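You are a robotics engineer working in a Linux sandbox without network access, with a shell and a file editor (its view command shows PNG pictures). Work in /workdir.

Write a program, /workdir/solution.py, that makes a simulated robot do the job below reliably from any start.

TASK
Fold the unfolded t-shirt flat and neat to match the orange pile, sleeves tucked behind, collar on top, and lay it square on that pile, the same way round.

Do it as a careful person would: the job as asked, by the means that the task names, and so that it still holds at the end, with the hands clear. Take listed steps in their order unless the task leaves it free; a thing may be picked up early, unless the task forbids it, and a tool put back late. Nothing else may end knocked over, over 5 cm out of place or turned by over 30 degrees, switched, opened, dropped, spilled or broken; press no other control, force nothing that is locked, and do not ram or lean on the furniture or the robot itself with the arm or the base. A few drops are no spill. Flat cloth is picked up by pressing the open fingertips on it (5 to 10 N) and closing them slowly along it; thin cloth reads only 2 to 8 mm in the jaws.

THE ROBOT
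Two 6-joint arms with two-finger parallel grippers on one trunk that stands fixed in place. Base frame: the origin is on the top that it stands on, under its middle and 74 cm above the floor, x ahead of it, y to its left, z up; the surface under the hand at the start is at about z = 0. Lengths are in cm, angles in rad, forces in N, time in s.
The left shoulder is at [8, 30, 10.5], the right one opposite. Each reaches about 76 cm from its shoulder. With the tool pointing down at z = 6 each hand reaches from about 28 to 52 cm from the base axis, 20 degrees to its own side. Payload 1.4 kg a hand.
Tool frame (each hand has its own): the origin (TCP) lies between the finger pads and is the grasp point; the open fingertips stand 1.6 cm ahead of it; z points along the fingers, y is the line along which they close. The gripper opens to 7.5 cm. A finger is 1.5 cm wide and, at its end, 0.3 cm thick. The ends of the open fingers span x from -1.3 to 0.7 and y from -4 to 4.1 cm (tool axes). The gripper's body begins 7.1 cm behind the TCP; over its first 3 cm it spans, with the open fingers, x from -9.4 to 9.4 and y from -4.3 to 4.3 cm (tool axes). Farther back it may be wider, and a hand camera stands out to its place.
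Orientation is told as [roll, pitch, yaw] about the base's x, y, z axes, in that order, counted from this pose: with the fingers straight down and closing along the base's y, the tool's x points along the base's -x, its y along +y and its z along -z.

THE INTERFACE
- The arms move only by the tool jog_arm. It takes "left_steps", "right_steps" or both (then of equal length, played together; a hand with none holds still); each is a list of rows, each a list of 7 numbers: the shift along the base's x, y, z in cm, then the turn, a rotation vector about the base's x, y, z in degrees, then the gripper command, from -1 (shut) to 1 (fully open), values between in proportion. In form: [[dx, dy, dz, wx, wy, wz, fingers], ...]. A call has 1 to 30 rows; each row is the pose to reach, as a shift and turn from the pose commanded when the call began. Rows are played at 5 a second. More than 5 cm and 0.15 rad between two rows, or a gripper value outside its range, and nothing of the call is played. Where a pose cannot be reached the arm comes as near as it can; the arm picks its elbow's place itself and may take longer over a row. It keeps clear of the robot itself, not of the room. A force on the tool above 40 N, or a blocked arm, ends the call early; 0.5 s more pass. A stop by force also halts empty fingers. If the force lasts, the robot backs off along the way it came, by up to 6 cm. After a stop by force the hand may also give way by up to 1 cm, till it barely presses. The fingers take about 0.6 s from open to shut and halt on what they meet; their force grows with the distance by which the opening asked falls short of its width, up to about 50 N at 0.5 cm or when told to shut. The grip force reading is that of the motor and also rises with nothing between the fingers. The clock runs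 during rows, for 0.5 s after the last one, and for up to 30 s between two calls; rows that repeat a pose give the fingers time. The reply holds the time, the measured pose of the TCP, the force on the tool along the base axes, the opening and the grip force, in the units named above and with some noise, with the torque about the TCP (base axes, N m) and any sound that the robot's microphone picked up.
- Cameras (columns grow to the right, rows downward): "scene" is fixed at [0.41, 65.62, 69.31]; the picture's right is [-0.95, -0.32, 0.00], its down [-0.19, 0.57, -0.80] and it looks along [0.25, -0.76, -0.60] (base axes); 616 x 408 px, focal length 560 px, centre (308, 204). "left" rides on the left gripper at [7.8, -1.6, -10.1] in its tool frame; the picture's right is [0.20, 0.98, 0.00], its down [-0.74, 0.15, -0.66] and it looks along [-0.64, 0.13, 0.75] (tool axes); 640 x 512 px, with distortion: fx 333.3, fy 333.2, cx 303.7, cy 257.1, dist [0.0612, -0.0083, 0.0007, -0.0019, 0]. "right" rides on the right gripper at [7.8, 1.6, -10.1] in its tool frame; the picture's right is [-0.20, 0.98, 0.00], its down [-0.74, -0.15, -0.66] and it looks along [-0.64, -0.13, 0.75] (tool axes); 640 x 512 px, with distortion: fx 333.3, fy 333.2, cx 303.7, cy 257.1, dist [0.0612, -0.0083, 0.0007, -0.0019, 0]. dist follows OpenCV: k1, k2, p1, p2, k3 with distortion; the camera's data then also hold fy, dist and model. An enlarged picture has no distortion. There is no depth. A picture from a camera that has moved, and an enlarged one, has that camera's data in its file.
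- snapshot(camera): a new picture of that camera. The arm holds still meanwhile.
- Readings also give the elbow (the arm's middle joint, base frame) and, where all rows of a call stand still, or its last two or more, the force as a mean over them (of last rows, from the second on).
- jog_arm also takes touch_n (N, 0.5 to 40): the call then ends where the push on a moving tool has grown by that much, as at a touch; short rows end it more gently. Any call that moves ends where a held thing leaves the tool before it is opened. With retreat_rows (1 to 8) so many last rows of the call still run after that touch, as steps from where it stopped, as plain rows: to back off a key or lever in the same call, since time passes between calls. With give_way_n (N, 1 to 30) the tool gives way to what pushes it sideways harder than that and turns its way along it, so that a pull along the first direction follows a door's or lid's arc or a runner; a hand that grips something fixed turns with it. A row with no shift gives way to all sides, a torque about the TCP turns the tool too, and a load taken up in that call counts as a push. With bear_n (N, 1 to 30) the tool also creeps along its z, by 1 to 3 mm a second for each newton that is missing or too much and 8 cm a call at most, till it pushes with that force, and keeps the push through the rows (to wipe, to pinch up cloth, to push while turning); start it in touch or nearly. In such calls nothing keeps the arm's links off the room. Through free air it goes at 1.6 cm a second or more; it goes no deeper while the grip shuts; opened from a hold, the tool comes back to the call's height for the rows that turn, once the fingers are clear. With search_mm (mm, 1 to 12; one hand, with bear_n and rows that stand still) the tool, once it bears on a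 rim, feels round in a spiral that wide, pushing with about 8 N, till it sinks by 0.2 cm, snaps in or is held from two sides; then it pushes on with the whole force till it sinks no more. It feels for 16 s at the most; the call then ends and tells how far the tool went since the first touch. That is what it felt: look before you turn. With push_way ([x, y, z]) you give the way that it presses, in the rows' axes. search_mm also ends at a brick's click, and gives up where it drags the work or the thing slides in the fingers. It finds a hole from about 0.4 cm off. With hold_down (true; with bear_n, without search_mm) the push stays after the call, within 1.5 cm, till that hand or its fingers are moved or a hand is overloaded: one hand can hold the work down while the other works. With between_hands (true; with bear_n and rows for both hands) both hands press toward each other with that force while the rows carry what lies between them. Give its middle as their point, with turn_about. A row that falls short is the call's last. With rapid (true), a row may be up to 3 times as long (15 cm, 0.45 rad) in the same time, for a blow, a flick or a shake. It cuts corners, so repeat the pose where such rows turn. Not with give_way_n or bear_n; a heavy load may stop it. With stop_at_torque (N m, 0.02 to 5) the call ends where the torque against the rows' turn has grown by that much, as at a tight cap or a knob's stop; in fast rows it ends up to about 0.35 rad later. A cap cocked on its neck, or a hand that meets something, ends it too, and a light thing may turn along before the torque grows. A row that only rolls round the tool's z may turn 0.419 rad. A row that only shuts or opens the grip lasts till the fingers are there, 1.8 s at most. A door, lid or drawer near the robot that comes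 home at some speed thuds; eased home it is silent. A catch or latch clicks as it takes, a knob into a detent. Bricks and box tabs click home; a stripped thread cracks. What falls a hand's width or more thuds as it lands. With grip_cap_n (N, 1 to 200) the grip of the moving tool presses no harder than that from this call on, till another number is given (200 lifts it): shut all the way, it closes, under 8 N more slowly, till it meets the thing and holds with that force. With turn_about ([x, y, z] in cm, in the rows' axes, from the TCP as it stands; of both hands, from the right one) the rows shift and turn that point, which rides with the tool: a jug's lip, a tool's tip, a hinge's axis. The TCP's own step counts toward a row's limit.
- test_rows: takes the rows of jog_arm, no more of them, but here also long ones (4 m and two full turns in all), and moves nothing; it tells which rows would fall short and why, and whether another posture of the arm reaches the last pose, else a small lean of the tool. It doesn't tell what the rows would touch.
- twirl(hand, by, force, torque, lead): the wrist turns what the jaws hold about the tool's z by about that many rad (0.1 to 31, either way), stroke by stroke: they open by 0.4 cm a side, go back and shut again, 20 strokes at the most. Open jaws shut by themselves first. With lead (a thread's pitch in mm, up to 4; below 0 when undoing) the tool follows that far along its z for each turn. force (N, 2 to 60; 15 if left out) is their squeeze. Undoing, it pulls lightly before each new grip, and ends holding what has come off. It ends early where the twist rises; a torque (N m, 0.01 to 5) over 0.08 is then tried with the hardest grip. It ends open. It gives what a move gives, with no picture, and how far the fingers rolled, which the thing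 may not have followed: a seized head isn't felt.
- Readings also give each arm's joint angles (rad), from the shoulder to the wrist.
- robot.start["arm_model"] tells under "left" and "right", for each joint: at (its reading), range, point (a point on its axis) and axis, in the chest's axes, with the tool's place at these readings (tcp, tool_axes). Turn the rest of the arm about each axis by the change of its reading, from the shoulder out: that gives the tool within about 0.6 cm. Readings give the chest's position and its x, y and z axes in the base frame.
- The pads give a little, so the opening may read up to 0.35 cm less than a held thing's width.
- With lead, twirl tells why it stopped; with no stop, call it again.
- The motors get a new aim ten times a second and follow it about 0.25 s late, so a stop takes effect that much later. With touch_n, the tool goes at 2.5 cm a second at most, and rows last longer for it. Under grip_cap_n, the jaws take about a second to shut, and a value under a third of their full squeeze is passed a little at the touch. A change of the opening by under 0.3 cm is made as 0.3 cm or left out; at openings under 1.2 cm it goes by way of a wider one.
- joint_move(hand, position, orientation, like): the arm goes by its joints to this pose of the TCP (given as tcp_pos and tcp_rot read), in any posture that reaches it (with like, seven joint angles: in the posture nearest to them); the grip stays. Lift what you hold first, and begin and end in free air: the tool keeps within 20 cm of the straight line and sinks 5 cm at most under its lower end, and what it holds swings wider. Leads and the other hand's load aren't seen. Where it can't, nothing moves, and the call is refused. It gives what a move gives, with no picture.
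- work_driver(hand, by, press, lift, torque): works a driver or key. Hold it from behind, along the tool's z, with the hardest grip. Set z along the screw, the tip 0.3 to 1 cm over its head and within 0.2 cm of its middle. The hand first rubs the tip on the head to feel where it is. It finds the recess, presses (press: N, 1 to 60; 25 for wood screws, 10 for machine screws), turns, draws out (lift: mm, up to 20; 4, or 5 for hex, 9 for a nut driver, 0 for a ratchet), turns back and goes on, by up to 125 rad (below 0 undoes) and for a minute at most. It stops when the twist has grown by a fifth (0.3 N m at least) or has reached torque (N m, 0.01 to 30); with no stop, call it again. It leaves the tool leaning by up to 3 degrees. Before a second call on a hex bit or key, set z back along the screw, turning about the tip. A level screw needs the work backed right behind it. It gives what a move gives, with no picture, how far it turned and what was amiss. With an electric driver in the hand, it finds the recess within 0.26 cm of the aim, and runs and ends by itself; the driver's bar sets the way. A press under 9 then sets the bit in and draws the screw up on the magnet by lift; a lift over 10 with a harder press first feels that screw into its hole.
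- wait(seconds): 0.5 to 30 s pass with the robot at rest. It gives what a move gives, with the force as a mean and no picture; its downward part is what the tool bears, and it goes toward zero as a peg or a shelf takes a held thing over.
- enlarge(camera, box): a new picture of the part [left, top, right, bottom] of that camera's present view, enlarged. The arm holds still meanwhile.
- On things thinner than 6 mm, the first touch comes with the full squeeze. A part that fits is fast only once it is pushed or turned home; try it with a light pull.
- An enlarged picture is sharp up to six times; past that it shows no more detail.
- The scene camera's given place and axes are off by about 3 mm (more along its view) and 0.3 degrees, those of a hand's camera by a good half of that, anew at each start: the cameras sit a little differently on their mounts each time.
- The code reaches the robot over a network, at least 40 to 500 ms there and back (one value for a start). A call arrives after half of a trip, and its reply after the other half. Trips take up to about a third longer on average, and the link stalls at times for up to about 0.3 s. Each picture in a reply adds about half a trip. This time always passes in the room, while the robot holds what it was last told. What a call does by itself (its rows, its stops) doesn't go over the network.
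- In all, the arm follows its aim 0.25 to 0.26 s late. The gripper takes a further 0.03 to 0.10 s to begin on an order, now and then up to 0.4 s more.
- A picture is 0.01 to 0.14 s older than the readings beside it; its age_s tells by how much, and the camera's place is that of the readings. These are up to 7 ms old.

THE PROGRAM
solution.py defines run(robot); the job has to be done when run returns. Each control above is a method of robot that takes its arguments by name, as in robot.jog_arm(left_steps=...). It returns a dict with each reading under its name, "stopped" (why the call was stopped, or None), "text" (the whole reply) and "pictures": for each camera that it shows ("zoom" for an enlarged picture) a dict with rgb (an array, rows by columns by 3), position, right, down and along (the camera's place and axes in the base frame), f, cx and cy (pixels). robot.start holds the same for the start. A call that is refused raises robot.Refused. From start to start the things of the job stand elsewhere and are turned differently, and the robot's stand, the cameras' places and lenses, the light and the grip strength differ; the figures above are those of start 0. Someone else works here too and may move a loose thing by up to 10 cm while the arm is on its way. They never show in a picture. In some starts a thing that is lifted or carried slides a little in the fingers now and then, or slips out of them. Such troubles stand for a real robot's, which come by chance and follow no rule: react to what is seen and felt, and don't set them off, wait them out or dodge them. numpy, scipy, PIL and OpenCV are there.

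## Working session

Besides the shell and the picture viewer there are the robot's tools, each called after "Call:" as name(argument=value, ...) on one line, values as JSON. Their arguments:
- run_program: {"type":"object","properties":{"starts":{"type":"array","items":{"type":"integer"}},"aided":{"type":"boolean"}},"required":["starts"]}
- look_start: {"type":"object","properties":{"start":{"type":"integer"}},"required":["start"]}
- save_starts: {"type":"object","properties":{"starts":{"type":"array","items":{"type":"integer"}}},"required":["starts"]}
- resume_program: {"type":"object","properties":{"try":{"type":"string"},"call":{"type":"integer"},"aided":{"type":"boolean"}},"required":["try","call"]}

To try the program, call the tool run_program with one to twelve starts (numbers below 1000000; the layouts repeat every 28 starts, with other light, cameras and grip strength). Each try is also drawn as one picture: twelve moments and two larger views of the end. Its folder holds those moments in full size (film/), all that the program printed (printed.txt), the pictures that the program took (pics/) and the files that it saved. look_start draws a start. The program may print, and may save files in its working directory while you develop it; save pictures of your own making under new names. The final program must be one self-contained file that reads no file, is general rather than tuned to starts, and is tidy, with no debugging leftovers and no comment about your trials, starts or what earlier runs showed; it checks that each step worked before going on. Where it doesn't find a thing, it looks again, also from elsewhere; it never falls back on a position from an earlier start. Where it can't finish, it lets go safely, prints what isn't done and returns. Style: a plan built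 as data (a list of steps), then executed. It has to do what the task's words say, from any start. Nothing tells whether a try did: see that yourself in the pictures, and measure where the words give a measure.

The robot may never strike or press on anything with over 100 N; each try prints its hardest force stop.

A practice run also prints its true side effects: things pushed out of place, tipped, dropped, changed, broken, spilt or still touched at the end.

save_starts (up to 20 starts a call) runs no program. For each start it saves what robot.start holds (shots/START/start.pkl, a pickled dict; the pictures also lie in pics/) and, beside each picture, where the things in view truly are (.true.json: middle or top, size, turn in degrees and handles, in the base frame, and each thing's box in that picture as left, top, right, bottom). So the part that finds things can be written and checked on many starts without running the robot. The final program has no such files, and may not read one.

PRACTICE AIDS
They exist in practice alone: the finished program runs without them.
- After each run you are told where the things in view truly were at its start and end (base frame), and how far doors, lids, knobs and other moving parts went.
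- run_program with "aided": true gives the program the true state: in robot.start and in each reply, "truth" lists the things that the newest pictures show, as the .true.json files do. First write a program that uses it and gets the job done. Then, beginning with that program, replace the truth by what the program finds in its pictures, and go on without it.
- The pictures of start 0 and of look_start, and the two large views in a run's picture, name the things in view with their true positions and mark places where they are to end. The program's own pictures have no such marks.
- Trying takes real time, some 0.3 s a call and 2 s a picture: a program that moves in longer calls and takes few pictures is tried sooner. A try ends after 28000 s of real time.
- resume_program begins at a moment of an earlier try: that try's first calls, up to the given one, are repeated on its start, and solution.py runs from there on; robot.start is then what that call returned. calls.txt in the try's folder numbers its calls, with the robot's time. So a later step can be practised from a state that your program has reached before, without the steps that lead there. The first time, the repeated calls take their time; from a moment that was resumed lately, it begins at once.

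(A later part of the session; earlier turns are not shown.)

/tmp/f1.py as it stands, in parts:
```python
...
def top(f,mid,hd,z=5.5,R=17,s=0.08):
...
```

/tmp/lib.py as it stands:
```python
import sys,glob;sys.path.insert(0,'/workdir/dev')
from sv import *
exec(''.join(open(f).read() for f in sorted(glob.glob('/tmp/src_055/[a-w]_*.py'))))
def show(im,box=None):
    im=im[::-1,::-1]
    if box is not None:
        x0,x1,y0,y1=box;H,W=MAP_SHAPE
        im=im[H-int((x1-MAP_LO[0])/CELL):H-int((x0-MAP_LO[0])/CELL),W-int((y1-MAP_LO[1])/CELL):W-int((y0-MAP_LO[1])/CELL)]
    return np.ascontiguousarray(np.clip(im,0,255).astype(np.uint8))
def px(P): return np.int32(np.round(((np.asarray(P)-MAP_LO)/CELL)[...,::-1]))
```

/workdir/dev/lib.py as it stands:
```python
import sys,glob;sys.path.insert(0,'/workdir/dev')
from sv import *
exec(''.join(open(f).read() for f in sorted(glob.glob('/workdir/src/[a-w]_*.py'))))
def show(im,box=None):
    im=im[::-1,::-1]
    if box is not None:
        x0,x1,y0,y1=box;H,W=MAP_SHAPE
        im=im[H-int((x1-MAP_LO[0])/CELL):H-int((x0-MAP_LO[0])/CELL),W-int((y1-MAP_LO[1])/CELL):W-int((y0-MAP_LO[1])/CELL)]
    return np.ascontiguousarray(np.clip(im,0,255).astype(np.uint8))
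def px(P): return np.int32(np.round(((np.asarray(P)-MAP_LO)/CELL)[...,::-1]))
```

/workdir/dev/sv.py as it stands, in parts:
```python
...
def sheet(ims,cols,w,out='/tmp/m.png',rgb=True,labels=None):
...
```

Call:
run_program(starts=[227,230,232,233,236,239,241,243,247,249,251,253])

```text
start 227: the program ran to its end; ended at 1441 s after 464 calls; force stops 0; side effects: none; picture: runs/071_start227/film.png
truly, at the start (base frame, cm): orange t-shirt middle [18.7, -3.0, 3.9], its own corners (two of the hem, then the upper outer ends) [[22.4, 1.0, 0.5], [19.7, -4.9, 0.6], [17.7, -11.6, 0.5], [17.1, 4.8, 0.5]], the middle of its top edge [17.3, -8.4, 4.5], 18% lying open; red napkin middle [43.3, -31.1, 2.0], its own corners [[35.5, -36.4, 2.3], [51.3, -37.0, 0.7], [51.2, -24.7, 0.5], [35.8, -24.8, 1.0]], 24% lying open; napkin tub middle [43.3, -24.5, 3.0], turned -90.0 degrees; green napkin middle [43.4, -17.8, 2.0], its own corners [[36.3, -26.6, 0.6], [50.9, -25.8, 0.6], [51.2, -12.2, 0.7], [35.4, -12.8, 0.5]], 27% lying open; laundry tub middle [19.2, -3.1, 3.5], turned -110.0 degrees
truly, at the end (base frame, cm): orange t-shirt middle [48.6, 28.0, 1.5], its own corners (two of the hem, then the upper outer ends) [[55.4, 34.7, 1.7], [54.4, 22.3, 1.7], [41.5, 26.0, 1.6], [49.3, 23.8, 2.9]], the middle of its top edge [56.7, 21.9, 3.2], 26% lying open; red napkin middle [43.3, -31.1, 2.0], its own corners [[35.5, -36.4, 2.3], [51.3, -37.0, 0.7], [51.2, -24.7, 0.5], [35.8, -24.8, 1.0]], 24% lying open; napkin tub middle [43.3, -24.5, 3.0], turned -90.0 degrees; green napkin middle [43.4, -17.8, 2.0], its own corners [[36.3, -26.6, 0.6], [50.9, -25.8, 0.6], [51.2, -12.2, 0.7], [35.4, -12.8, 0.5]], 27% lying open; folded orange t-shirt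 middle [22.0, 61.4, 3.1], turned -85.0 degrees; folded orange t-shirt middle [23.3, 62.2, 1.0], turned -88.0 degrees; laundry tub middle [19.2, -3.1, 3.5], turned -110.0 degrees
290 s, spread it by its ends: the shirt lies face up
644 s, check that it is neat: the folded shirt is wrong in its size
734 s, spread it by its ends: the shirt did not fall open
844 s, spread it by its ends: the shirt did not fall open
975 s, lay it flat, face down: the shirt does not lie open and face down
1122 s, spread it by its ends: the shirt lies face up
cut off by the practice limit

start 230: the program ran to its end; ended at 1276 s after 436 calls; force stops 0; side effects: none; picture: runs/071_start230/film.png
truly, at the start (base frame, cm): orange t-shirt middle [20.3, -3.6, 3.9], its own corners (two of the hem, then the upper outer ends) [[21.1, 1.9, 0.5], [22.2, -4.6, 0.6], [24.3, -11.2, 0.5], [14.6, 2.0, 0.5]], the middle of its top edge [22.2, -8.7, 4.5], 17% lying open; red napkin middle [43.3, -31.1, 2.0], its own corners [[35.5, -36.4, 2.3], [51.3, -37.0, 0.7], [51.2, -24.7, 0.5], [35.8, -24.8, 1.0]], 24% lying open; napkin tub middle [43.3, -24.5, 3.0], turned -90.0 degrees; green napkin middle [43.4, -17.8, 2.0], its own corners [[36.3, -26.6, 0.6], [50.9, -25.8, 0.6], [51.2, -12.2, 0.7], [35.4, -12.8, 0.5]], 27% lying open; laundry tub middle [20.8, -3.4, 3.5], turned -76.0 degrees
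truly, at the end (base frame, cm): orange t-shirt middle [17.4, 71.1, 5.5], its own corners (two of the hem, then the upper outer ends) [[24.2, 76.7, 5.0], [21.2, 65.6, 5.6], [20.7, 69.1, 5.4], [18.6, 67.6, 5.8]], the middle of its top edge [29.1, 71.6, 4.3], 28% lying open; red napkin middle [43.3, -31.1, 2.0], its own corners [[35.5, -36.4, 2.3], [51.3, -37.0, 0.7], [51.2, -24.7, 0.5], [35.8, -24.8, 1.0]], 24% lying open; napkin tub middle [43.3, -24.5, 3.0], turned -90.0 degrees; green napkin middle [43.4, -17.8, 2.0], its own corners [[36.3, -26.6, 0.6], [50.9, -25.8, 0.6], [51.2, -12.2, 0.7], [35.4, -12.8, 0.5]], 27% lying open; laundry tub middle [20.8, -3.4, 3.5], turned -76.0 degrees; folded orange t-shirt middle [19.2, 72.4, 3.1], turned -85.0 degrees; folded orange t-shirt middle [20.4, 73.1, 1.0], turned -88.0 degrees
234 s, spread it by its ends: the shirt did not fall open
391 s, spread it by its ends: the shirt did not fall open
712 s, check that it is neat: the folded shirt is wrong in its shape
796 s, spread it by its ends: the hem lies over a shoulder
903 s, spread it by its ends: the shirt lies face up
The shirt lies on the pile of 21.1 by 17.5 cm. It overhangs by 1.1 cm and leaves 0.2 cm bare at most.

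start 232: the program ran to its end; ended at 614 s after 211 calls; force stops 0; side effects: none; picture: runs/071_start232/film.png
truly, at the start (base frame, cm): orange t-shirt middle [19.2, -1.1, 3.9], its own corners (two of the hem, then the upper outer ends) [[20.5, 4.3, 0.5], [21.1, -2.2, 0.6], [22.6, -9.0, 0.5], [14.1, 5.0, 0.5]], the middle of its top edge [20.7, -6.4, 4.5], 17% lying open; red napkin middle [43.3, -31.1, 2.0], its own corners [[35.5, -36.4, 2.3], [51.3, -37.0, 0.7], [51.2, -24.7, 0.5], [35.8, -24.8, 1.0]], 24% lying open; napkin tub middle [43.3, -24.5, 3.0], turned -90.0 degrees; green napkin middle [43.4, -17.8, 2.0], its own corners [[36.3, -26.6, 0.6], [50.9, -25.8, 0.6], [51.2, -12.2, 0.7], [35.4, -12.8, 0.5]], 27% lying open; laundry tub middle [19.7, -0.9, 3.5], turned -81.0 degrees
truly, at the end (base frame, cm): orange t-shirt middle [16.5, 72.6, 5.6], its own corners (two of the hem, then the upper outer ends) [[24.4, 78.0, 4.8], [22.6, 71.2, 5.4], [18.3, 68.9, 5.0], [17.2, 76.5, 5.9]], the middle of its top edge [28.2, 72.6, 4.3], 28% lying open; red napkin middle [43.3, -31.1, 2.0], its own corners [[35.5, -36.4, 2.3], [51.3, -37.0, 0.7], [51.2, -24.7, 0.5], [35.8, -24.8, 1.0]], 24% lying open; folded orange t-shirt middle [18.1, 74.0, 3.1], turned -88.0 degrees; napkin tub middle [43.3, -24.5, 3.0], turned -90.0 degrees; folded orange t-shirt middle [19.2, 74.4, 1.0], turned -91.0 degrees; green napkin middle [43.4, -17.8, 2.0], its own corners [[36.3, -26.6, 0.6], [50.9, -25.8, 0.6], [51.2, -12.2, 0.7], [35.4, -12.8, 0.5]], 27% lying open; towel tub middle [43.3, 87.5, 3.0], turned -90.0 degrees; blue tea towel middle [43.7, 87.7, 2.0], its own corners [[51.2, 78.5, 1.2], [47.4, 98.1, 0.5], [35.8, 97.5, 2.2], [35.4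, 78.4, 4.4]], 25% lying open; laundry tub middle [19.7, -0.9, 3.5], turned -81.0 degrees
270 s, spread it by its ends: the shirt lies face up
The shirt lies on the pile of 20.8 by 17.2 cm. It overhangs by 2.2 cm and leaves 1.2 cm bare at most.

start 233: the program ran to its end; ended at 1022 s after 346 calls; force stops 0; side effects: none; picture: runs/071_start233/film.png
truly, at the start (base frame, cm): orange t-shirt middle [20.4, -12.6, 3.9], its own corners (two of the hem, then the upper outer ends) [[22.9, -7.7, 0.5], [21.9, -14.1, 0.6], [21.8, -21.1, 0.5], [16.8, -5.5, 0.5]], the middle of its top edge [20.6, -18.1, 4.5], 17% lying open; green napkin middle [43.4, -27.8, 2.0], its own corners [[36.3, -36.6, 0.6], [50.9, -35.8, 0.6], [51.2, -22.2, 0.7], [35.4, -22.8, 0.5]], 27% lying open; napkin tub middle [43.3, -34.5, 3.0], turned -90.0 degrees; red napkin middle [43.3, -41.1, 2.0], its own corners [[35.5, -46.4, 2.3], [51.3, -47.0, 0.7], [51.2, -34.7, 0.5], [35.8, -34.8, 1.0]], 24% lying open; laundry tub middle [20.9, -12.5, 3.5], turned -95.0 degrees
truly, at the end (base frame, cm): orange t-shirt middle [18.5, 52.7, 5.7], its own corners (two of the hem, then the upper outer ends) [[26.6, 52.6, 5.6], [24.1, 49.1, 5.7], [21.0, 55.0, 6.2], [20.4, 51.4, 6.2]], the middle of its top edge [30.2, 50.6, 4.3], 26% lying open; folded orange t-shirt middle [19.3, 53.0, 3.1], turned -104.0 degrees; folded orange t-shirt middle [20.4, 52.8, 1.0], turned -107.0 degrees; napkin tub middle [43.3, -34.5, 3.0], turned -90.0 degrees; red napkin middle [43.3, -41.1, 2.0], its own corners [[35.5, -46.4, 2.3], [51.3, -47.0, 0.7], [51.2, -34.7, 0.5], [35.8, -34.8, 1.0]], 24% lying open; green napkin middle [43.4, -27.8, 2.0], its own corners [[36.3, -36.6, 0.6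], [50.9, -35.8, 0.6], [51.2, -22.2, 0.7], [35.4, -22.8, 0.5]], 27% lying open; laundry tub middle [20.9, -12.5, 3.5], turned -95.0 degrees
220 s, spread it by its ends: the shirt did not fall open
348 s, spread it by its ends: the hem lies over a shoulder
475 s, lay it flat, face down: the shirt does not lie open and face down
576 s, spread it by its ends: the hem lies over a shoulder
The shirt lies on the pile of 21.6 by 17.7 cm. It overhangs by 1.2 cm and leaves 0.3 cm bare at most.

start 236: the program ran to its end; ended at 844 s after 246 calls; force stops 0; side effects: none; picture: runs/071_start236/film.png
truly, at the start (base frame, cm): orange t-shirt middle [19.9, -4.1, 3.9], its own corners (two of the hem, then the upper outer ends) [[23.1, 0.4, 0.5], [21.2, -5.8, 0.6], [20.2, -12.7, 0.5], [17.4, 3.4, 0.5]], the middle of its top edge [19.3, -9.6, 4.5], 17% lying open; red napkin middle [43.3, -31.1, 2.0], its own corners [[35.5, -36.4, 2.3], [51.3, -37.0, 0.7], [51.2, -24.7, 0.5], [35.8, -24.8, 1.0]], 24% lying open; napkin tub middle [43.3, -24.5, 3.0], turned -90.0 degrees; green napkin middle [43.4, -17.8, 2.0], its own corners [[36.3, -26.6, 0.6], [50.9, -25.8, 0.6], [51.2, -12.2, 0.7], [35.4, -12.8, 0.5]], 27% lying open; laundry tub middle [20.5, -4.1, 3.5], turned -103.0 degrees
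truly, at the end (base frame, cm): orange t-shirt middle [16.9, 68.3, 5.5], its own corners (two of the hem, then the upper outer ends) [[24.2, 70.4, 5.0], [23.5, 68.6, 5.8], [19.6, 68.0, 5.1], [18.6, 64.0, 5.7]], the middle of its top edge [28.3, 68.4, 4.3], 26% lying open; red napkin middle [43.3, -31.1, 2.0], its own corners [[35.5, -36.4, 2.3], [51.3, -37.0, 0.7], [51.2, -24.7, 0.5], [35.8, -24.8, 1.0]], 24% lying open; napkin tub middle [43.3, -24.5, 3.0], turned -90.0 degrees; green napkin middle [43.4, -17.8, 2.0], its own corners [[36.3, -26.6, 0.6], [50.9, -25.8, 0.6], [51.2, -12.2, 0.7], [35.4, -12.8, 0.5]], 27% lying open; laundry tub middle [20.1, -6.4, 3.5], turned -102.0 degrees; folded orange t-shirt middle [18.4, 69.3, 3.1], turned -89.0 degrees; folded orange t-shirt middle [19.8, 69.3, 1.0], turned -91.0 degrees
426 s, lay it flat, face down: the shirt does not lie open and face down
The shirt lies on the pile of 21.2 by 17.5 cm. It overhangs by 0.6 cm and leaves 0.0 cm bare at most.

start 239: the program ran to its end; ended at 1149 s after 384 calls; force stops 0; side effects: none; picture: runs/071_start239/film.png
truly, at the start (base frame, cm): orange t-shirt middle [21.8, -26.8, 3.9], its own corners (two of the hem, then the upper outer ends) [[23.5, -21.6, 0.5], [23.6, -28.1, 0.6], [24.6, -35.0, 0.5], [17.2, -20.4, 0.5]], the middle of its top edge [22.9, -32.2, 4.5], 17% lying open; green napkin middle [43.4, -37.8, 2.0], its own corners [[36.3, -46.6, 0.6], [50.9, -45.8, 0.6], [51.2, -32.2, 0.7], [35.4, -32.8, 0.5]], 27% lying open; napkin tub middle [43.3, -44.5, 3.0], turned -90.0 degrees; laundry tub middle [22.3, -26.7, 3.5], turned -86.0 degrees; red napkin middle [43.3, -51.1, 2.0], its own corners [[35.5, -56.4, 2.3], [51.3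, -57.0, 0.7], [51.2, -44.7, 0.5], [35.8, -44.8, 1.0]], 24% lying open; folded orange t-shirt middle [19.1, 51.5, 3.1], turned -89.0 degrees; folded orange t-shirt middle [20.1, 51.9, 1.0], turned -92.0 degrees; towel tub middle [43.3, 67.5, 3.0], turned -90.0 degrees; blue tea towel middle [43.7, 67.7, 2.0], its own corners [[51.2, 58.5, 1.2], [47.4, 78.1, 0.5], [35.8, 77.5, 2.2], [35.4, 58.4, 4.4]], 25% lying open
truly, at the end (base frame, cm): orange t-shirt middle [40.0, 19.3, 0.6], its own corners (two of the hem, then the upper outer ends) [[66.0, 21.6, 0.4], [50.9, -1.0, 0.1], [27.4, 8.4, 0.1], [42.8, 44.7, 0.8]], the middle of its top edge [22.8, 28.5, 0.2], 89% lying open; folded orange t-shirt middle [20.0, 52.0, 1.0], turned -92.0 degrees; folded orange t-shirt middle [18.7, 51.9, 3.1], turned -89.0 degrees; towel tub middle [43.3, 67.5, 3.0], turned -90.0 degrees; blue tea towel middle [43.7, 67.7, 2.0], its own corners [[51.2, 58.5, 1.2], [47.4, 78.1, 0.5], [35.8, 77.5, 2.2], [35.4, 58.4, 4.4]], 25% lying open; laundry tub middle [22.3, -26.7, 3.5], turned -86.0 degrees
461 s, check that it lies square on the pile: the shirt on the pile is wrong in its sides and smoothness
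659 s, draw it out: the shirt stays bunched
750 s, spread it by its ends: the pinch caught nothing
852 s, spread it by its ends: the shirt did not fall open
987 s, spread it by its ends: the shirt lies face up
cut off by the practice limit

start 241: the program ran to its end; ended at 1158 s after 389 calls; force stops 0; side effects: none; picture: runs/071_start241/film.png
truly, at the start (base frame, cm): orange t-shirt middle [22.4, -13.2, 3.9], its own corners (two of the hem, then the upper outer ends) [[25.1, -8.3, 0.5], [23.8, -14.8, 0.6], [23.5, -21.7, 0.5], [19.1, -5.9, 0.5]], the middle of its top edge [22.4, -18.6, 4.5], 17% lying open; green napkin middle [43.4, -27.8, 2.0], its own corners [[36.3, -36.6, 0.6], [50.9, -35.8, 0.6], [51.2, -22.2, 0.7], [35.4, -22.8, 0.5]], 27% lying open; napkin tub middle [43.3, -34.5, 3.0], turned -90.0 degrees; red napkin middle [43.3, -41.1, 2.0], its own corners [[35.5, -46.4, 2.3], [51.3, -47.0, 0.7], [51.2, -34.7, 0.5], [35.8, -34.8, 1.0]], 24% lying open; laundry tub middle [22.9, -13.1, 3.5], turned -97.0 degrees; folded orange t-shirt middle [21.8, 50.8, 3.1], turned -64.0 degrees; folded orange t-shirt middle [22.5, 51.4, 1.0], turned -67.0 degrees
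truly, at the end (base frame, cm): orange t-shirt middle [50.7, 20.4, 1.0], its own corners (two of the hem, then the upper outer ends) [[38.4, 16.9, 1.4], [51.5, -1.8, 0.1], [38.9, 10.0, 0.4], [57.2, 44.4, 1.6]], the middle of its top edge [44.2, 33.4, 0.2], 48% lying open; napkin tub middle [43.3, -34.5, 3.0], turned -90.0 degrees; red napkin middle [43.3, -41.1, 2.0], its own corners [[35.5, -46.4, 2.3], [51.3, -47.0, 0.7], [51.2, -34.7, 0.5], [35.8, -34.8, 1.0]], 24% lying open; green napkin middle [43.4, -27.8, 2.0], its own corners [[36.3, -36.6, 0.6], [50.9, -35.8, 0.6], [51.2, -22.2, 0.7], [35.4, -22.8, 0.5]], 27% lying open; laundry tub middle [22.9, -13.1, 3.5], turned -97.0 degrees; folded orange t-shirt middle [21.8, 50.8, 3.1], turned -64.0 degrees; folded orange t-shirt middle [22.5, 51.4, 1.0], turned -67.0 degrees
237 s, spread it by its ends: the shirt did not fall open
402 s, spread it by its ends: the shirt lies face up
484 s, spread it by its ends: the shirt lies face up
782 s, lay it flat, face down: the shirt does not lie flat
855 s, spread it by its ends: the hem lies over a shoulder
949 s, spread it by its ends: the shirt did not fall open
1048 s, spread it by its ends: the hem lies over a shoulder
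1154 s, spread it by its ends: the hem lies over a shoulder
cut off by the practice limit

start 243: the program ran to its end; ended at 1233 s after 418 calls; force stops 0; side effects: none; picture: runs/071_start243/film.png
truly, at the start (base frame, cm): orange t-shirt middle [21.2, -3.1, 3.9], its own corners (two of the hem, then the upper outer ends) [[24.0, 1.7, 0.5], [22.6, -4.8, 0.6], [22.1, -11.7, 0.5], [18.1, 4.2, 0.5]], the middle of its top edge [21.1, -8.6, 4.5], 17% lying open; red napkin middle [43.3, -31.1, 2.0], its own corners [[35.5, -36.4, 2.3], [51.3, -37.0, 0.7], [51.2, -24.7, 0.5], [35.8, -24.8, 1.0]], 24% lying open; napkin tub middle [43.3, -24.5, 3.0], turned -90.0 degrees; green napkin middle [43.4, -17.8, 2.0], its own corners [[36.3, -26.6, 0.6], [50.9, -25.8, 0.6], [51.2, -12.2, 0.7], [35.4, -12.8, 0.5]], 27% lying open; laundry tub middle [21.7, -3.1, 3.5], turned -98.0 degrees
truly, at the end (base frame, cm): orange t-shirt middle [44.8, 24.1, 0.6], its own corners (two of the hem, then the upper outer ends) [[37.1, 28.2, 1.2], [58.4, 45.7, 2.0], [28.6, 39.6, 0.7], [49.7, -2.2, 0.1]], the middle of its top edge [30.9, 14.5, 0.2], 68% lying open; red napkin middle [43.3, -31.1, 2.0], its own corners [[35.5, -36.4, 2.3], [51.3, -37.0, 0.7], [51.2, -24.7, 0.5], [35.8, -24.8, 1.0]], 24% lying open; napkin tub middle [43.3, -24.5, 3.0], turned -90.0 degrees; green napkin middle [43.4, -17.8, 2.0], its own corners [[36.3, -26.6, 0.6], [50.9, -25.8, 0.6], [51.2, -12.2, 0.7], [35.4, -12.8, 0.5]], 27% lying open; laundry tub middle [21.7, -3.1, 3.5], turned -98.0 degrees
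263 s, spread it by its ends: the shirt did not fall open
395 s, spread it by its ends: the shirt did not fall open
542 s, spread it by its ends: the shirt lies face up
695 s, spread it by its ends: the shirt lies face up
1094 s, check that it lies square on the pile: the shirt on the pile is wrong in its size
1230 s, spread it by its ends: the shirt lies face up
cut off by the practice limit

start 247: the program ran to its end; ended at 526 s after 164 calls; force stops 0; side effects: none; picture: runs/071_start247/film.png
truly, at the start (base frame, cm): orange t-shirt middle [20.7, -1.1, 3.9], its own corners (two of the hem, then the upper outer ends) [[21.6, 4.3, 0.5], [22.7, -2.1, 0.6], [24.7, -8.8, 0.5], [15.1, 4.5, 0.5]], the middle of its top edge [22.6, -6.3, 4.5], 17% lying open; red napkin middle [43.3, -31.1, 2.0], its own corners [[35.5, -36.4, 2.3], [51.3, -37.0, 0.7], [51.2, -24.7, 0.5], [35.8, -24.8, 1.0]], 24% lying open; napkin tub middle [43.3, -24.5, 3.0], turned -90.0 degrees; green napkin middle [43.4, -17.8, 2.0], its own corners [[36.3, -26.6, 0.6], [50.9, -25.8, 0.6], [51.2, -12.2, 0.7], [35.4, -12.8, 0.5]], 27% lying open; laundry tub middle [21.2, -0.9, 3.5], turned -77.0 degrees
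truly, at the end (base frame, cm): orange t-shirt middle [19.9, 58.7, 5.5], its own corners (two of the hem, then the upper outer ends) [[24.5, 65.1, 5.3], [27.8, 58.4, 5.5], [21.0, 60.7, 4.7], [22.9, 56.0, 5.5]], the middle of its top edge [29.5, 63.8, 4.3], 27% lying open; red napkin middle [43.3, -31.1, 2.0], its own corners [[35.5, -36.4, 2.3], [51.3, -37.0, 0.7], [51.2, -24.7, 0.5], [35.8, -24.8, 1.0]], 24% lying open; napkin tub middle [43.3, -24.5, 3.0], turned -90.0 degrees; green napkin middle [43.4, -17.8, 2.0], its own corners [[36.3, -26.6, 0.6], [50.9, -25.8, 0.6], [51.2, -12.2, 0.7], [35.4, -12.8, 0.5]], 27% lying open; folded orange t-shirt middle [18.8, 60.5, 3.1], turned -60.0 degrees; laundry tub middle [21.2, -0.9, 3.5], turned -77.0 degrees
The shirt lies on the pile of 21.1 by 18.0 cm. It overhangs by 1.2 cm and leaves 1.5 cm bare at most.

start 249: the program ran to its end; ended at 845 s after 290 calls; force stops 0; side effects: none; picture: runs/071_start249/film.png
truly, at the start (base frame, cm): orange t-shirt middle [20.7, -8.0, 3.9], its own corners (two of the hem, then the upper outer ends) [[21.5, -2.6, 0.5], [22.6, -9.0, 0.6], [24.7, -15.7, 0.5], [15.1, -2.4, 0.5]], the middle of its top edge [22.6, -13.2, 4.5], 17% lying open; red napkin middle [43.3, -31.1, 2.0], its own corners [[35.5, -36.4, 2.3], [51.3, -37.0, 0.7], [51.2, -24.7, 0.5], [35.8, -24.8, 1.0]], 24% lying open; napkin tub middle [43.3, -24.5, 3.0], turned -90.0 degrees; green napkin middle [43.4, -17.8, 2.0], its own corners [[36.3, -26.6, 0.6], [50.9, -25.8, 0.6], [51.2, -12.2, 0.7], [35.4, -12.8, 0.5]], 27% lying open; laundry tub middle [21.2, -7.8, 3.5], turned -77.0 degrees
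truly, at the end (base frame, cm): orange t-shirt middle [17.1, 71.2, 5.5], its own corners (two of the hem, then the upper outer ends) [[25.6, 71.7, 5.0], [24.4, 69.4, 5.0], [22.3, 74.2, 5.0], [17.8, 67.0, 5.5]], the middle of its top edge [27.5, 75.0, 4.6], 27% lying open; red napkin middle [43.3, -31.1, 2.0], its own corners [[35.5, -36.4, 2.3], [51.3, -37.0, 0.7], [51.2, -24.7, 0.5], [35.8, -24.8, 1.0]], 24% lying open; napkin tub middle [43.3, -24.5, 3.0], turned -90.0 degrees; green napkin middle [43.4, -17.8, 2.0], its own corners [[36.3, -26.6, 0.6], [50.9, -25.8, 0.6], [51.2, -12.2, 0.7], [35.4, -12.8, 0.5]], 27% lying open; laundry tub middle [21.2, -7.8, 3.5], turned -77.0 degrees; folded orange t-shirt middle [18.5, 72.4, 3.1], turned -85.0 degrees; folded orange t-shirt middle [19.7, 73.2, 1.0], turned -87.0 degrees
462 s, check that it lies square on the pile: the shirt on the pile is wrong in its sides
The shirt lies on the pile of 20.9 by 17.2 cm. It overhangs by 0.9 cm and leaves 0.7 cm bare at most.

start 251: the program ran to its end; ended at 1227 s after 409 calls; force stops 0; side effects: none; picture: runs/071_start251/film.png
truly, at the start (base frame, cm): orange t-shirt middle [20.2, -8.1, 3.9], its own corners (two of the hem, then the upper outer ends) [[21.4, -2.8, 0.5], [22.0, -9.3, 0.6], [23.6, -16.1, 0.5], [15.0, -2.1, 0.5]], the middle of its top edge [21.6, -13.5, 4.5], 17% lying open; red napkin middle [43.3, -31.1, 2.0], its own corners [[35.5, -36.4, 2.3], [51.3, -37.0, 0.7], [51.2, -24.7, 0.5], [35.8, -24.8, 1.0]], 24% lying open; napkin tub middle [43.3, -24.5, 3.0], turned -90.0 degrees; green napkin middle [43.4, -17.8, 2.0], its own corners [[36.3, -26.6, 0.6], [50.9, -25.8, 0.6], [51.2, -12.2, 0.7], [35.4, -12.8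, 0.5]], 27% lying open; laundry tub middle [20.6, -8.0, 3.5], turned -81.0 degrees
truly, at the end (base frame, cm): orange t-shirt middle [48.1, 21.5, 0.9], its own corners (two of the hem, then the upper outer ends) [[57.7, 42.7, 0.1], [36.2, 24.5, 1.9], [51.9, -4.5, 1.6], [37.7, 36.7, 0.1]], the middle of its top edge [38.1, 11.2, 0.2], 52% lying open; red napkin middle [43.3, -31.1, 2.0], its own corners [[35.5, -36.4, 2.3], [51.3, -37.0, 0.7], [51.2, -24.7, 0.5], [35.8, -24.8, 1.0]], 24% lying open; napkin tub middle [43.3, -24.5, 3.0], turned -90.0 degrees; green napkin middle [43.4, -17.8, 2.0], its own corners [[36.3, -26.6, 0.6], [50.9, -25.8, 0.6], [51.2, -12.2, 0.7], [35.4, -12.8, 0.5]], 27% lying open; laundry tub middle [20.6, -8.0, 3.5], turned -81.0 degrees
454 s, check that it lies square on the pile: the shirt on the pile is wrong in its sides
586 s, spread it by its ends: the shirt lies face up
772 s, spread it by its ends: the hem lies over a shoulder
965 s, lay it flat, face down: the shirt does not lie open and face down
1068 s, spread it by its ends: the shirt lies face up
1223 s, spread it by its ends: the hem lies over a shoulder
cut off by the practice limit

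start 253: the program ran to its end; ended at 1225 s after 410 calls; force stops 0; side effects: none; picture: runs/071_start253/film.png
truly, at the start (base frame, cm): orange t-shirt middle [21.1, -11.1, 3.9], its own corners (two of the hem, then the upper outer ends) [[24.1, -6.5, 0.5], [22.4, -12.8, 0.6], [21.4, -19.7, 0.5], [18.4, -3.6, 0.5]], the middle of its top edge [20.5, -16.6, 4.5], 17% lying open; green napkin middle [43.4, -27.8, 2.0], its own corners [[36.3, -36.6, 0.6], [50.9, -35.8, 0.6], [51.2, -22.2, 0.7], [35.4, -22.8, 0.5]], 27% lying open; napkin tub middle [43.3, -34.5, 3.0], turned -90.0 degrees; red napkin middle [43.3, -41.1, 2.0], its own corners [[35.5, -46.4, 2.3], [51.3, -47.0, 0.7], [51.2, -34.7, 0.5], [35.8, -34.8, 1.0]], 24% lying open; laundry tub middle [21.6, -11.1, 3.5], turned -102.0 degrees
truly, at the end (base frame, cm): orange t-shirt middle [15.8, 63.0, 5.7], its own corners (two of the hem, then the upper outer ends) [[24.5, 66.0, 5.3], [22.8, 63.7, 5.5], [16.8, 64.8, 5.0], [16.6, 59.6, 6.2]], the middle of its top edge [27.0, 61.5, 4.3], 24% lying open; napkin tub middle [43.3, -34.5, 3.0], turned -90.0 degrees; red napkin middle [43.3, -41.1, 2.0], its own corners [[35.5, -46.4, 2.3], [51.3, -47.0, 0.7], [51.2, -34.7, 0.5], [35.8, -34.8, 1.0]], 24% lying open; green napkin middle [43.4, -27.8, 2.0], its own corners [[36.3, -36.6, 0.6], [50.9, -35.8, 0.6], [51.2, -22.2, 0.7], [35.4, -22.8, 0.5]], 27% lying open; laundry tub middle [21.6, -11.1, 3.5], turned -102.0 degrees; folded orange t-shirt middle [18.6, 63.9, 3.1], turned -92.0 degrees; folded orange t-shirt middle [19.8, 63.8, 1.0], turned -95.0 degrees
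331 s, lay it flat, face down: the shirt does not lie open and face down
693 s, check that it lies square on the pile: the shirt on the pile is wrong in its collar
824 s, spread it by its ends: the shirt lies face up
The shirt lies on the pile of 20.8 by 17.6 cm. It overhangs by 1.4 cm and leaves 0.0 cm bare at most.
```

```bash
cd /workdir && cp /tmp/final_071.py /workdir/solution.py && python -c "import solution; print('ok', hasattr(solution,'run'))" && grep -n -i -E "Practice only|OutOfTime|open\(|pickle|truth" solution.py; wc -l solution.py; grep -n "MOST_SETBACKS" solution.py; cat src/[a-w]_*.py | diff - solution.py && echo same; tail -70 solution.py
```

```text
ok True
307:    def open(self, hands, gap=3.0):
315:        self.open(hands, gap)
327:                    self.open([h], 4.0)
391:            self.open([h for h in postures if not self.holds(h)], gap + wider)
1023:            arms.open([LEFT], 0)
1177:        arms.open([h], 3.5)
1241:        arms.open(HANDS, 3.0)
1357 solution.py
1329:MOST_SETBACKS, LATEST = 60, 5000.0           # after that many setbacks or seconds, no step is begun again
1352:        if setbacks > MOST_SETBACKS or job.arms.last["time"] > LATEST:
same
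                          smoothness=both.emblem_width > (0.85 - 0.05 * slack) * pack.emblem_width,
                          collar=collar_end > 10.8 - 0.5 * slack and abs(both.emblem[1]) < 2.1 + 0.3 * slack,
                          place=max(overhangs.max(), bare) < 2.4 + 0.4 * slack,
                          turn=abs(wrap(both.heading - pile.heading)) < 5.4 + 2 * slack)

        self.require(not flaws(0), not flaws(1), f"the shirt on the pile is wrong in its {flaws(0)}")
        print(f"The shirt lies on the pile of {pile.size[0]:.1f} by {pile.size[1]:.1f} cm. It overhangs by "
              f"{overhangs.max():.1f} cm and leaves {bare:.1f} cm bare at most.")
        if flaws(0):
            print(f"Not done: the shirt on the pile is still a little wrong in its {flaws(0)}")

    def take_back(self):
        """Takes the shirt off the pile again, if that is where it was left."""
        pile = self.table.pile
        if (np.abs(pile.inside(self.held_at)) < pile.size / 2 + 4).all():
            self.arms.pinch({LEFT: (self.held_at, 90 + bearing(self.held_at - FOOT[LEFT][:2]))}, 4.5, PILE_HEIGHT + 0.5)
            self.trail(45.0)
            self.table.find_pile()


# ------------------------------------------------------------------------------------------------ the plan

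Step = namedtuple("Step", "name action arguments back_to remedy", defaults=((), "draw it out", None))

PLAN = [
    Step("survey the table", Job.survey, back_to="survey the table"),
    Step("take the shirt out of the tub", Job.take_out, back_to="take the shirt out of the tub", remedy=Job.take_back),
    Step("draw it out", Job.draw_out, back_to="take the shirt out of the tub", remedy=Job.take_back),
    Step("spread it by its ends", Job.spread),
    Step("lay it flat, face down", Job.lay_flat),
    Step("fold the left side in", Job.fold_hem, (1,)),
    Step("fold the left sleeve in", Job.fold_sleeve, (1, False)),
    Step("fold the right side in", Job.fold_hem, (-1,)),
    Step("fold the right sleeve in", Job.fold_sleeve, (-1, True)),
    Step("check that the sides are straight", Job.check_strip),
    Step("fold it in half", Job.fold_in_half),
    Step("find the pile", Job.find_pile, back_to="find the pile"),
    Step("check that it is neat", Job.check_pack),
    Step("lay it on the pile", Job.stack, remedy=Job.take_back),
    Step("check that it lies square on the pile", Job.check_stack, remedy=Job.take_back),
]
MOST_SETBACKS, LATEST = 60, 5000.0           # after that many setbacks or seconds, no step is begun again


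def attempt(job, name, action, *arguments):
    """Does one action. If it fails, tells why and lets go of what the hands hold."""
    try:
        action(job, *arguments)
        return True
    except (Trouble, job.arms.robot.Refused, ValueError, IndexError, cv2.error) as trouble:
        print(f"{job.arms.last['time']:.0f} s, {name}: {trouble}")
        job.arms.release()
        return False


def run(robot):
    job, names = Job(robot), [step.name for step in PLAN]
    index = setbacks = 0
    while index < len(PLAN):
        step = PLAN[index]
        if attempt(job, step.name, step.action, *step.arguments):
            index += 1
            continue
        setbacks += 1
        if setbacks > MOST_SETBACKS or job.arms.last["time"] > LATEST:
            print("Not done:", "; ".join(names[index:]))
            return
        if step.remedy:
            attempt(job, "take it back", step.remedy)
        index = names.index(step.back_to)
```

```bash
cd /workdir && timeout 100 python /tmp/f1.py 7 260 071:230:19:72:-85:-2,-1 071:232:18:74:-88:-2,-1 071:233:19:53:-104:-2,-1 071:236:18:69:-89:-2,-1 071:247:19:60:-60:-2,-1 071:249:18:72:-85:-2,-1 071:253:18:64:-92:-2,-1; ls -la /tmp/m.png
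```

```text
-rw-r--r-- 1 agent agent 1401784 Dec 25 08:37 /tmp/m.png
/tmp/f1.py:9: RuntimeWarning: Mean of empty slice.
  if it<2: mid=W[binary_fill_holes(o)].mean(0)
numpy/_core/_methods.py:136: RuntimeWarning: invalid value encountered in divide
  ret = um.true_divide(
Traceback (most recent call last):
  File "/tmp/f1.py", line 19, in <module>
    I.append(top(F[int(i)],np.array([float(x),float(y)]),float(h)+90));N.append(f'{s} {F[int(i)][-13:-9]}')
             ~~~^^^^^^^^^^^^^^^^^^^^^^^^^^^^^^^^^^^^^^^^^^^^^^^^^^^^^
  File "/tmp/f1.py", line 10, in top
    im=cv2.remap(p.data['rgb'],U,V,cv2.INTER_CUBIC).astype(np.float32);im*=205/np.percentile(im[o][:,0],90)
                                                                               ~~~~~~~~~~~~~^^^^^^^^^^^^^^^
IndexError: index -1 is out of bounds for axis 0 with size 0
```

```bash
cd /workdir && cat /tmp/f1.py; ls; ls -d */071* 2>/dev/null | head -30
```

```text
import sys,glob,json,re;sys.path.insert(0,'/workdir/dev')
from lib import *
def pic(f):
    d={k:(np.array(v) if isinstance(v,list) else v) for k,v in json.load(open(f[:-3]+'json')).items()};d['rgb']=cv2.imread(f)[...,::-1].copy();return Picture(d)
def top(f,mid,hd,z=5.5,R=17,s=0.08):
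    p=pic(f);u=np.arange(R,-R,-s);G=np.stack(np.meshgrid(u,u,indexing='ij'),-1)
    for it in range(3):
        W=mid+spun(G,hd);U,V=p.pixels(np.dstack([W,np.full(W.shape[:2],z)]));o=cv2.remap(p.orange.astype(np.float32),U,V,1)>0.5
        if it<2: mid=W[binary_fill_holes(o)].mean(0)
    im=cv2.remap(p.data['rgb'],U,V,cv2.INTER_CUBIC).astype(np.float32);im*=205/np.percentile(im[o][:,0],90)
    im=np.uint8((im+.5*(im-cv2.GaussianBlur(im,(0,0),12))).clip(0,255))
    c=len(u)/2;a,b=22.9/2/s,18.9/2/s;cv2.rectangle(im,(int(c-b),int(c-a)),(int(c+b),int(c+a)),(0,255,255),1)
    return im
if __name__=='__main__':
    I=[];N=[]
    for a in sys.argv[3:]:
        r,s,x,y,h,*k=a.split(':');F=sorted(glob.glob(f'/workdir/runs/{r}_start{s}/pics/*_left.png'),key=lambda f:int(f.split('/')[-1].split('_')[0]))
        for i in (k[0].split(',') if k else ['-1']):
            I.append(top(F[int(i)],np.array([float(x),float(y)]),float(h)+90));N.append(f'{s} {F[int(i)][-13:-9]}')
    sheet(I,int(sys.argv[1]),int(sys.argv[2]),labels=N)
def j2(b):
    a,c=b.inside(b.edge).T;k=np.abs(a)<b.size[0]/2-2.5
    return np.array([(s*c).max()-np.median(s*c[k&(s*c>0)]) for s in (-1,1)]).round(1)
dev
kin.py
mk.sh
montage.py
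pics
runs
shots
solution.py
src
start0
runs/071_start227
runs/071_start230
runs/071_start232
runs/071_start233
runs/071_start236
runs/071_start239
runs/071_start241
runs/071_start243
runs/071_start247
runs/071_start249
runs/071_start251
runs/071_start253
```

```bash
cd /workdir && for s in 230 232 233 236 247 249 253; do echo == $s; ls runs/071_start$s | tr '\n' ' '; echo; ls runs/071_start$s/pics/*.png | sort -t/ -k4 -n | tail -4 | xargs -n1 basename | tr '\n' ' '; echo; tail -3 runs/071_start$s/printed.txt; done; ls runs/071_start230/film
cat > /tmp/f2.py <<'E'
import sys,glob
sys.path.insert(0,'/tmp')
from f1 import *
I=[];N=[]
for a in sys.argv[3:]:
    r,s,x,y,h,k=a.split(':');F=sorted(glob.glob(f'/workdir/runs/{r}_start{s}/pics/*_left.png'),key=lambda f:int(f.split('/')[-1].split('_')[0]))
    got=0
    for i in range(-1,-6,-1):
        try:
            I.append(top(F[i],np.array([float(x),float(y)]),float(h)+90));N.append(f'{s} {F[i][-13:-9]} {i}');got+=1
        except Exception as e: print(s,i,'none')
        if got==2:break
sheet(I,int(sys.argv[1]),int(sys.argv[2]),labels=N)
E
timeout 100 python /tmp/f2.py 5 330 071:230:19:72:-85:-2,-1 071:232:18:74:-88:-2,-1 071:233:19:53:-104:-2,-1 071:236:18:69:-89:-2,-1 071:247:19:60:-60:-2,-1 071:249:18:72:-85:-2,-1 071:253:18:64:-92:-2,-1 2>&1 | grep -v -i warn | tail -20; ls -la /tmp/m.png
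```

```text
== 230
calls.txt film film.png pics printed.txt solution.py 
472_right.png 478_left.png 480_left.png 488_left.png 
796 s, spread it by its ends: the hem lies over a shoulder
903 s, spread it by its ends: the shirt lies face up
The shirt lies on the pile of 21.1 by 17.5 cm. It overhangs by 1.1 cm and leaves 0.2 cm bare at most.
== 232
calls.txt film film.png pics printed.txt solution.py 
237_left.png 239_left.png 248_left.png 250_left.png 
270 s, spread it by its ends: the shirt lies face up
The shirt lies on the pile of 20.8 by 17.2 cm. It overhangs by 2.2 cm and leaves 1.2 cm bare at most.
== 233
calls.txt film film.png pics printed.txt solution.py 
380_left.png 382_left.png 391_left.png 393_left.png 
475 s, lay it flat, face down: the shirt does not lie open and face down
576 s, spread it by its ends: the hem lies over a shoulder
The shirt lies on the pile of 21.6 by 17.7 cm. It overhangs by 1.2 cm and leaves 0.3 cm bare at most.
== 236
calls.txt film film.png pics printed.txt solution.py 
274_right.png 280_left.png 282_left.png 291_left.png 
426 s, lay it flat, face down: the shirt does not lie open and face down
The shirt lies on the pile of 21.2 by 17.5 cm. It overhangs by 0.6 cm and leaves 0.0 cm bare at most.
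== 247
calls.txt film film.png pics printed.txt solution.py 
184_left.png 187_left.png 195_left.png 198_left.png 
The shirt lies on the pile of 21.1 by 18.0 cm. It overhangs by 1.2 cm and leaves 1.5 cm bare at most.
== 249
calls.txt film film.png pics printed.txt solution.py 
317_right.png 324_left.png 326_left.png 336_left.png 
462 s, check that it lies square on the pile: the shirt on the pile is wrong in its sides
The shirt lies on the pile of 20.9 by 17.2 cm. It overhangs by 0.9 cm and leaves 0.7 cm bare at most.
== 253
calls.txt film film.png pics printed.txt solution.py 
444_right.png 450_left.png 452_left.png 461_left.png 
693 s, check that it lies square on the pile: the shirt on the pile is wrong in its collar
824 s, spread it by its ends: the shirt lies face up
The shirt lies on the pile of 20.8 by 17.6 cm. It overhangs by 1.4 cm and leaves 0.0 cm bare at most.
00_0s.png
01_39s.png
02_72s.png
03_127s.png
04_182s.png
05_271s.png
06_404s.png
07_564s.png
08_780s.png
09_933s.png
10_1094s.png
11_1276s.png
  if it<2: mid=W[binary_fill_holes(o)].mean(0)
  ret = um.true_divide(
230 -2 none
236 -2 none
249 -2 none
253 -2 none
-rw-r--r-- 1 agent agent 2131895 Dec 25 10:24 /tmp/m.png
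```

View /tmp/m.png

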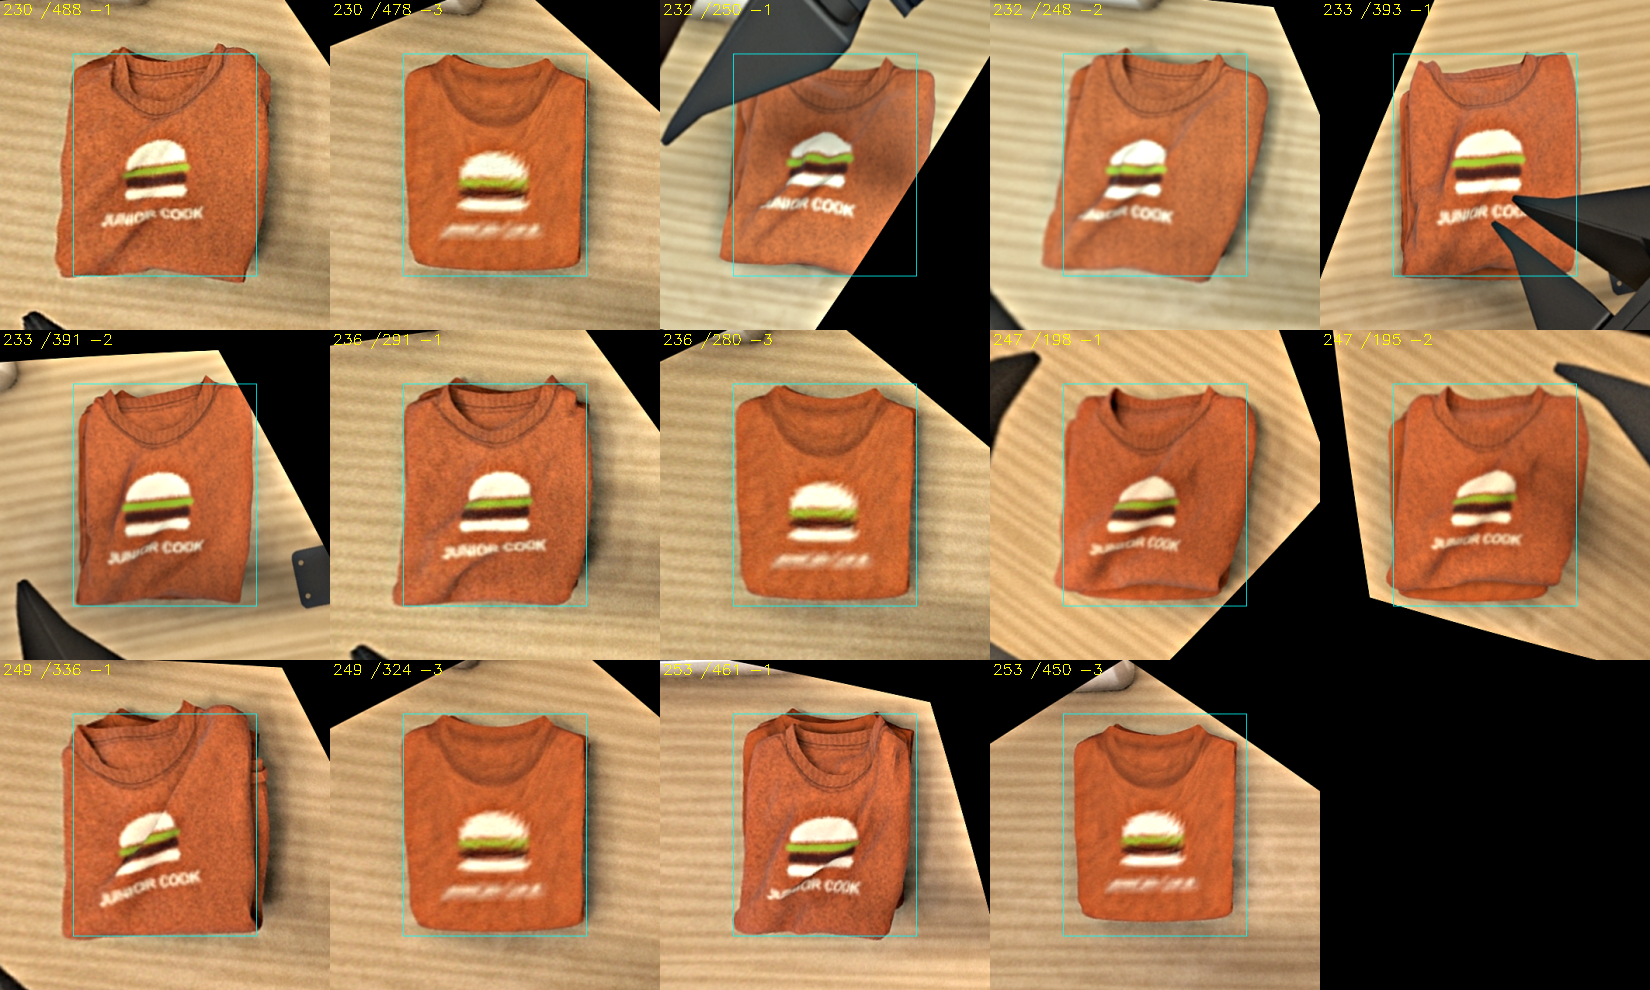

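```bash
cd /workdir && diff runs/071_start230/solution.py solution.py; python -m py_compile solution.py && echo compiled; grep -n -E "^(import|from) " solution.py
```

```text
1358,1388d1357
< 
< 
< # Practice only: ends the try when the real time left for it has run out.
< import time
< 
< 
< class OutOfTime(Exception):
<     pass
< 
< 
< _jog, _attempt, _run, BEGAN = Arms.jog, attempt, run, [0.0]
< 
< 
< def jog(self, rows, **options):
<     if time.time() - BEGAN[0] > 6150:
<         raise OutOfTime()
<     _jog(self, rows, **options)
< 
< 
< def attempt(job, name, action, *arguments):
<     if time.time() - BEGAN[0] > 5350 and action.__name__ in ("take_out", "draw_out", "take_back"):
<         raise OutOfTime()
<     return _attempt(job, name, action, *arguments)
< 
< 
< def run(robot):
<     BEGAN[0], Arms.jog = 1798187882 if 0 < time.time() - 1798187882 < 9000 else time.time(), jog
<     try:
<         _run(robot)
<     except OutOfTime:
<         print("cut off by the practice limit")
compiled
6:from collections import namedtuple
7:from contextlib import contextmanager, suppress
8:from functools import cached_property
10:import cv2
11:import numpy as np
12:from scipy.ndimage import binary_fill_holes, map_coordinates
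13:from scipy.spatial.transform import Rotation as Rot
```

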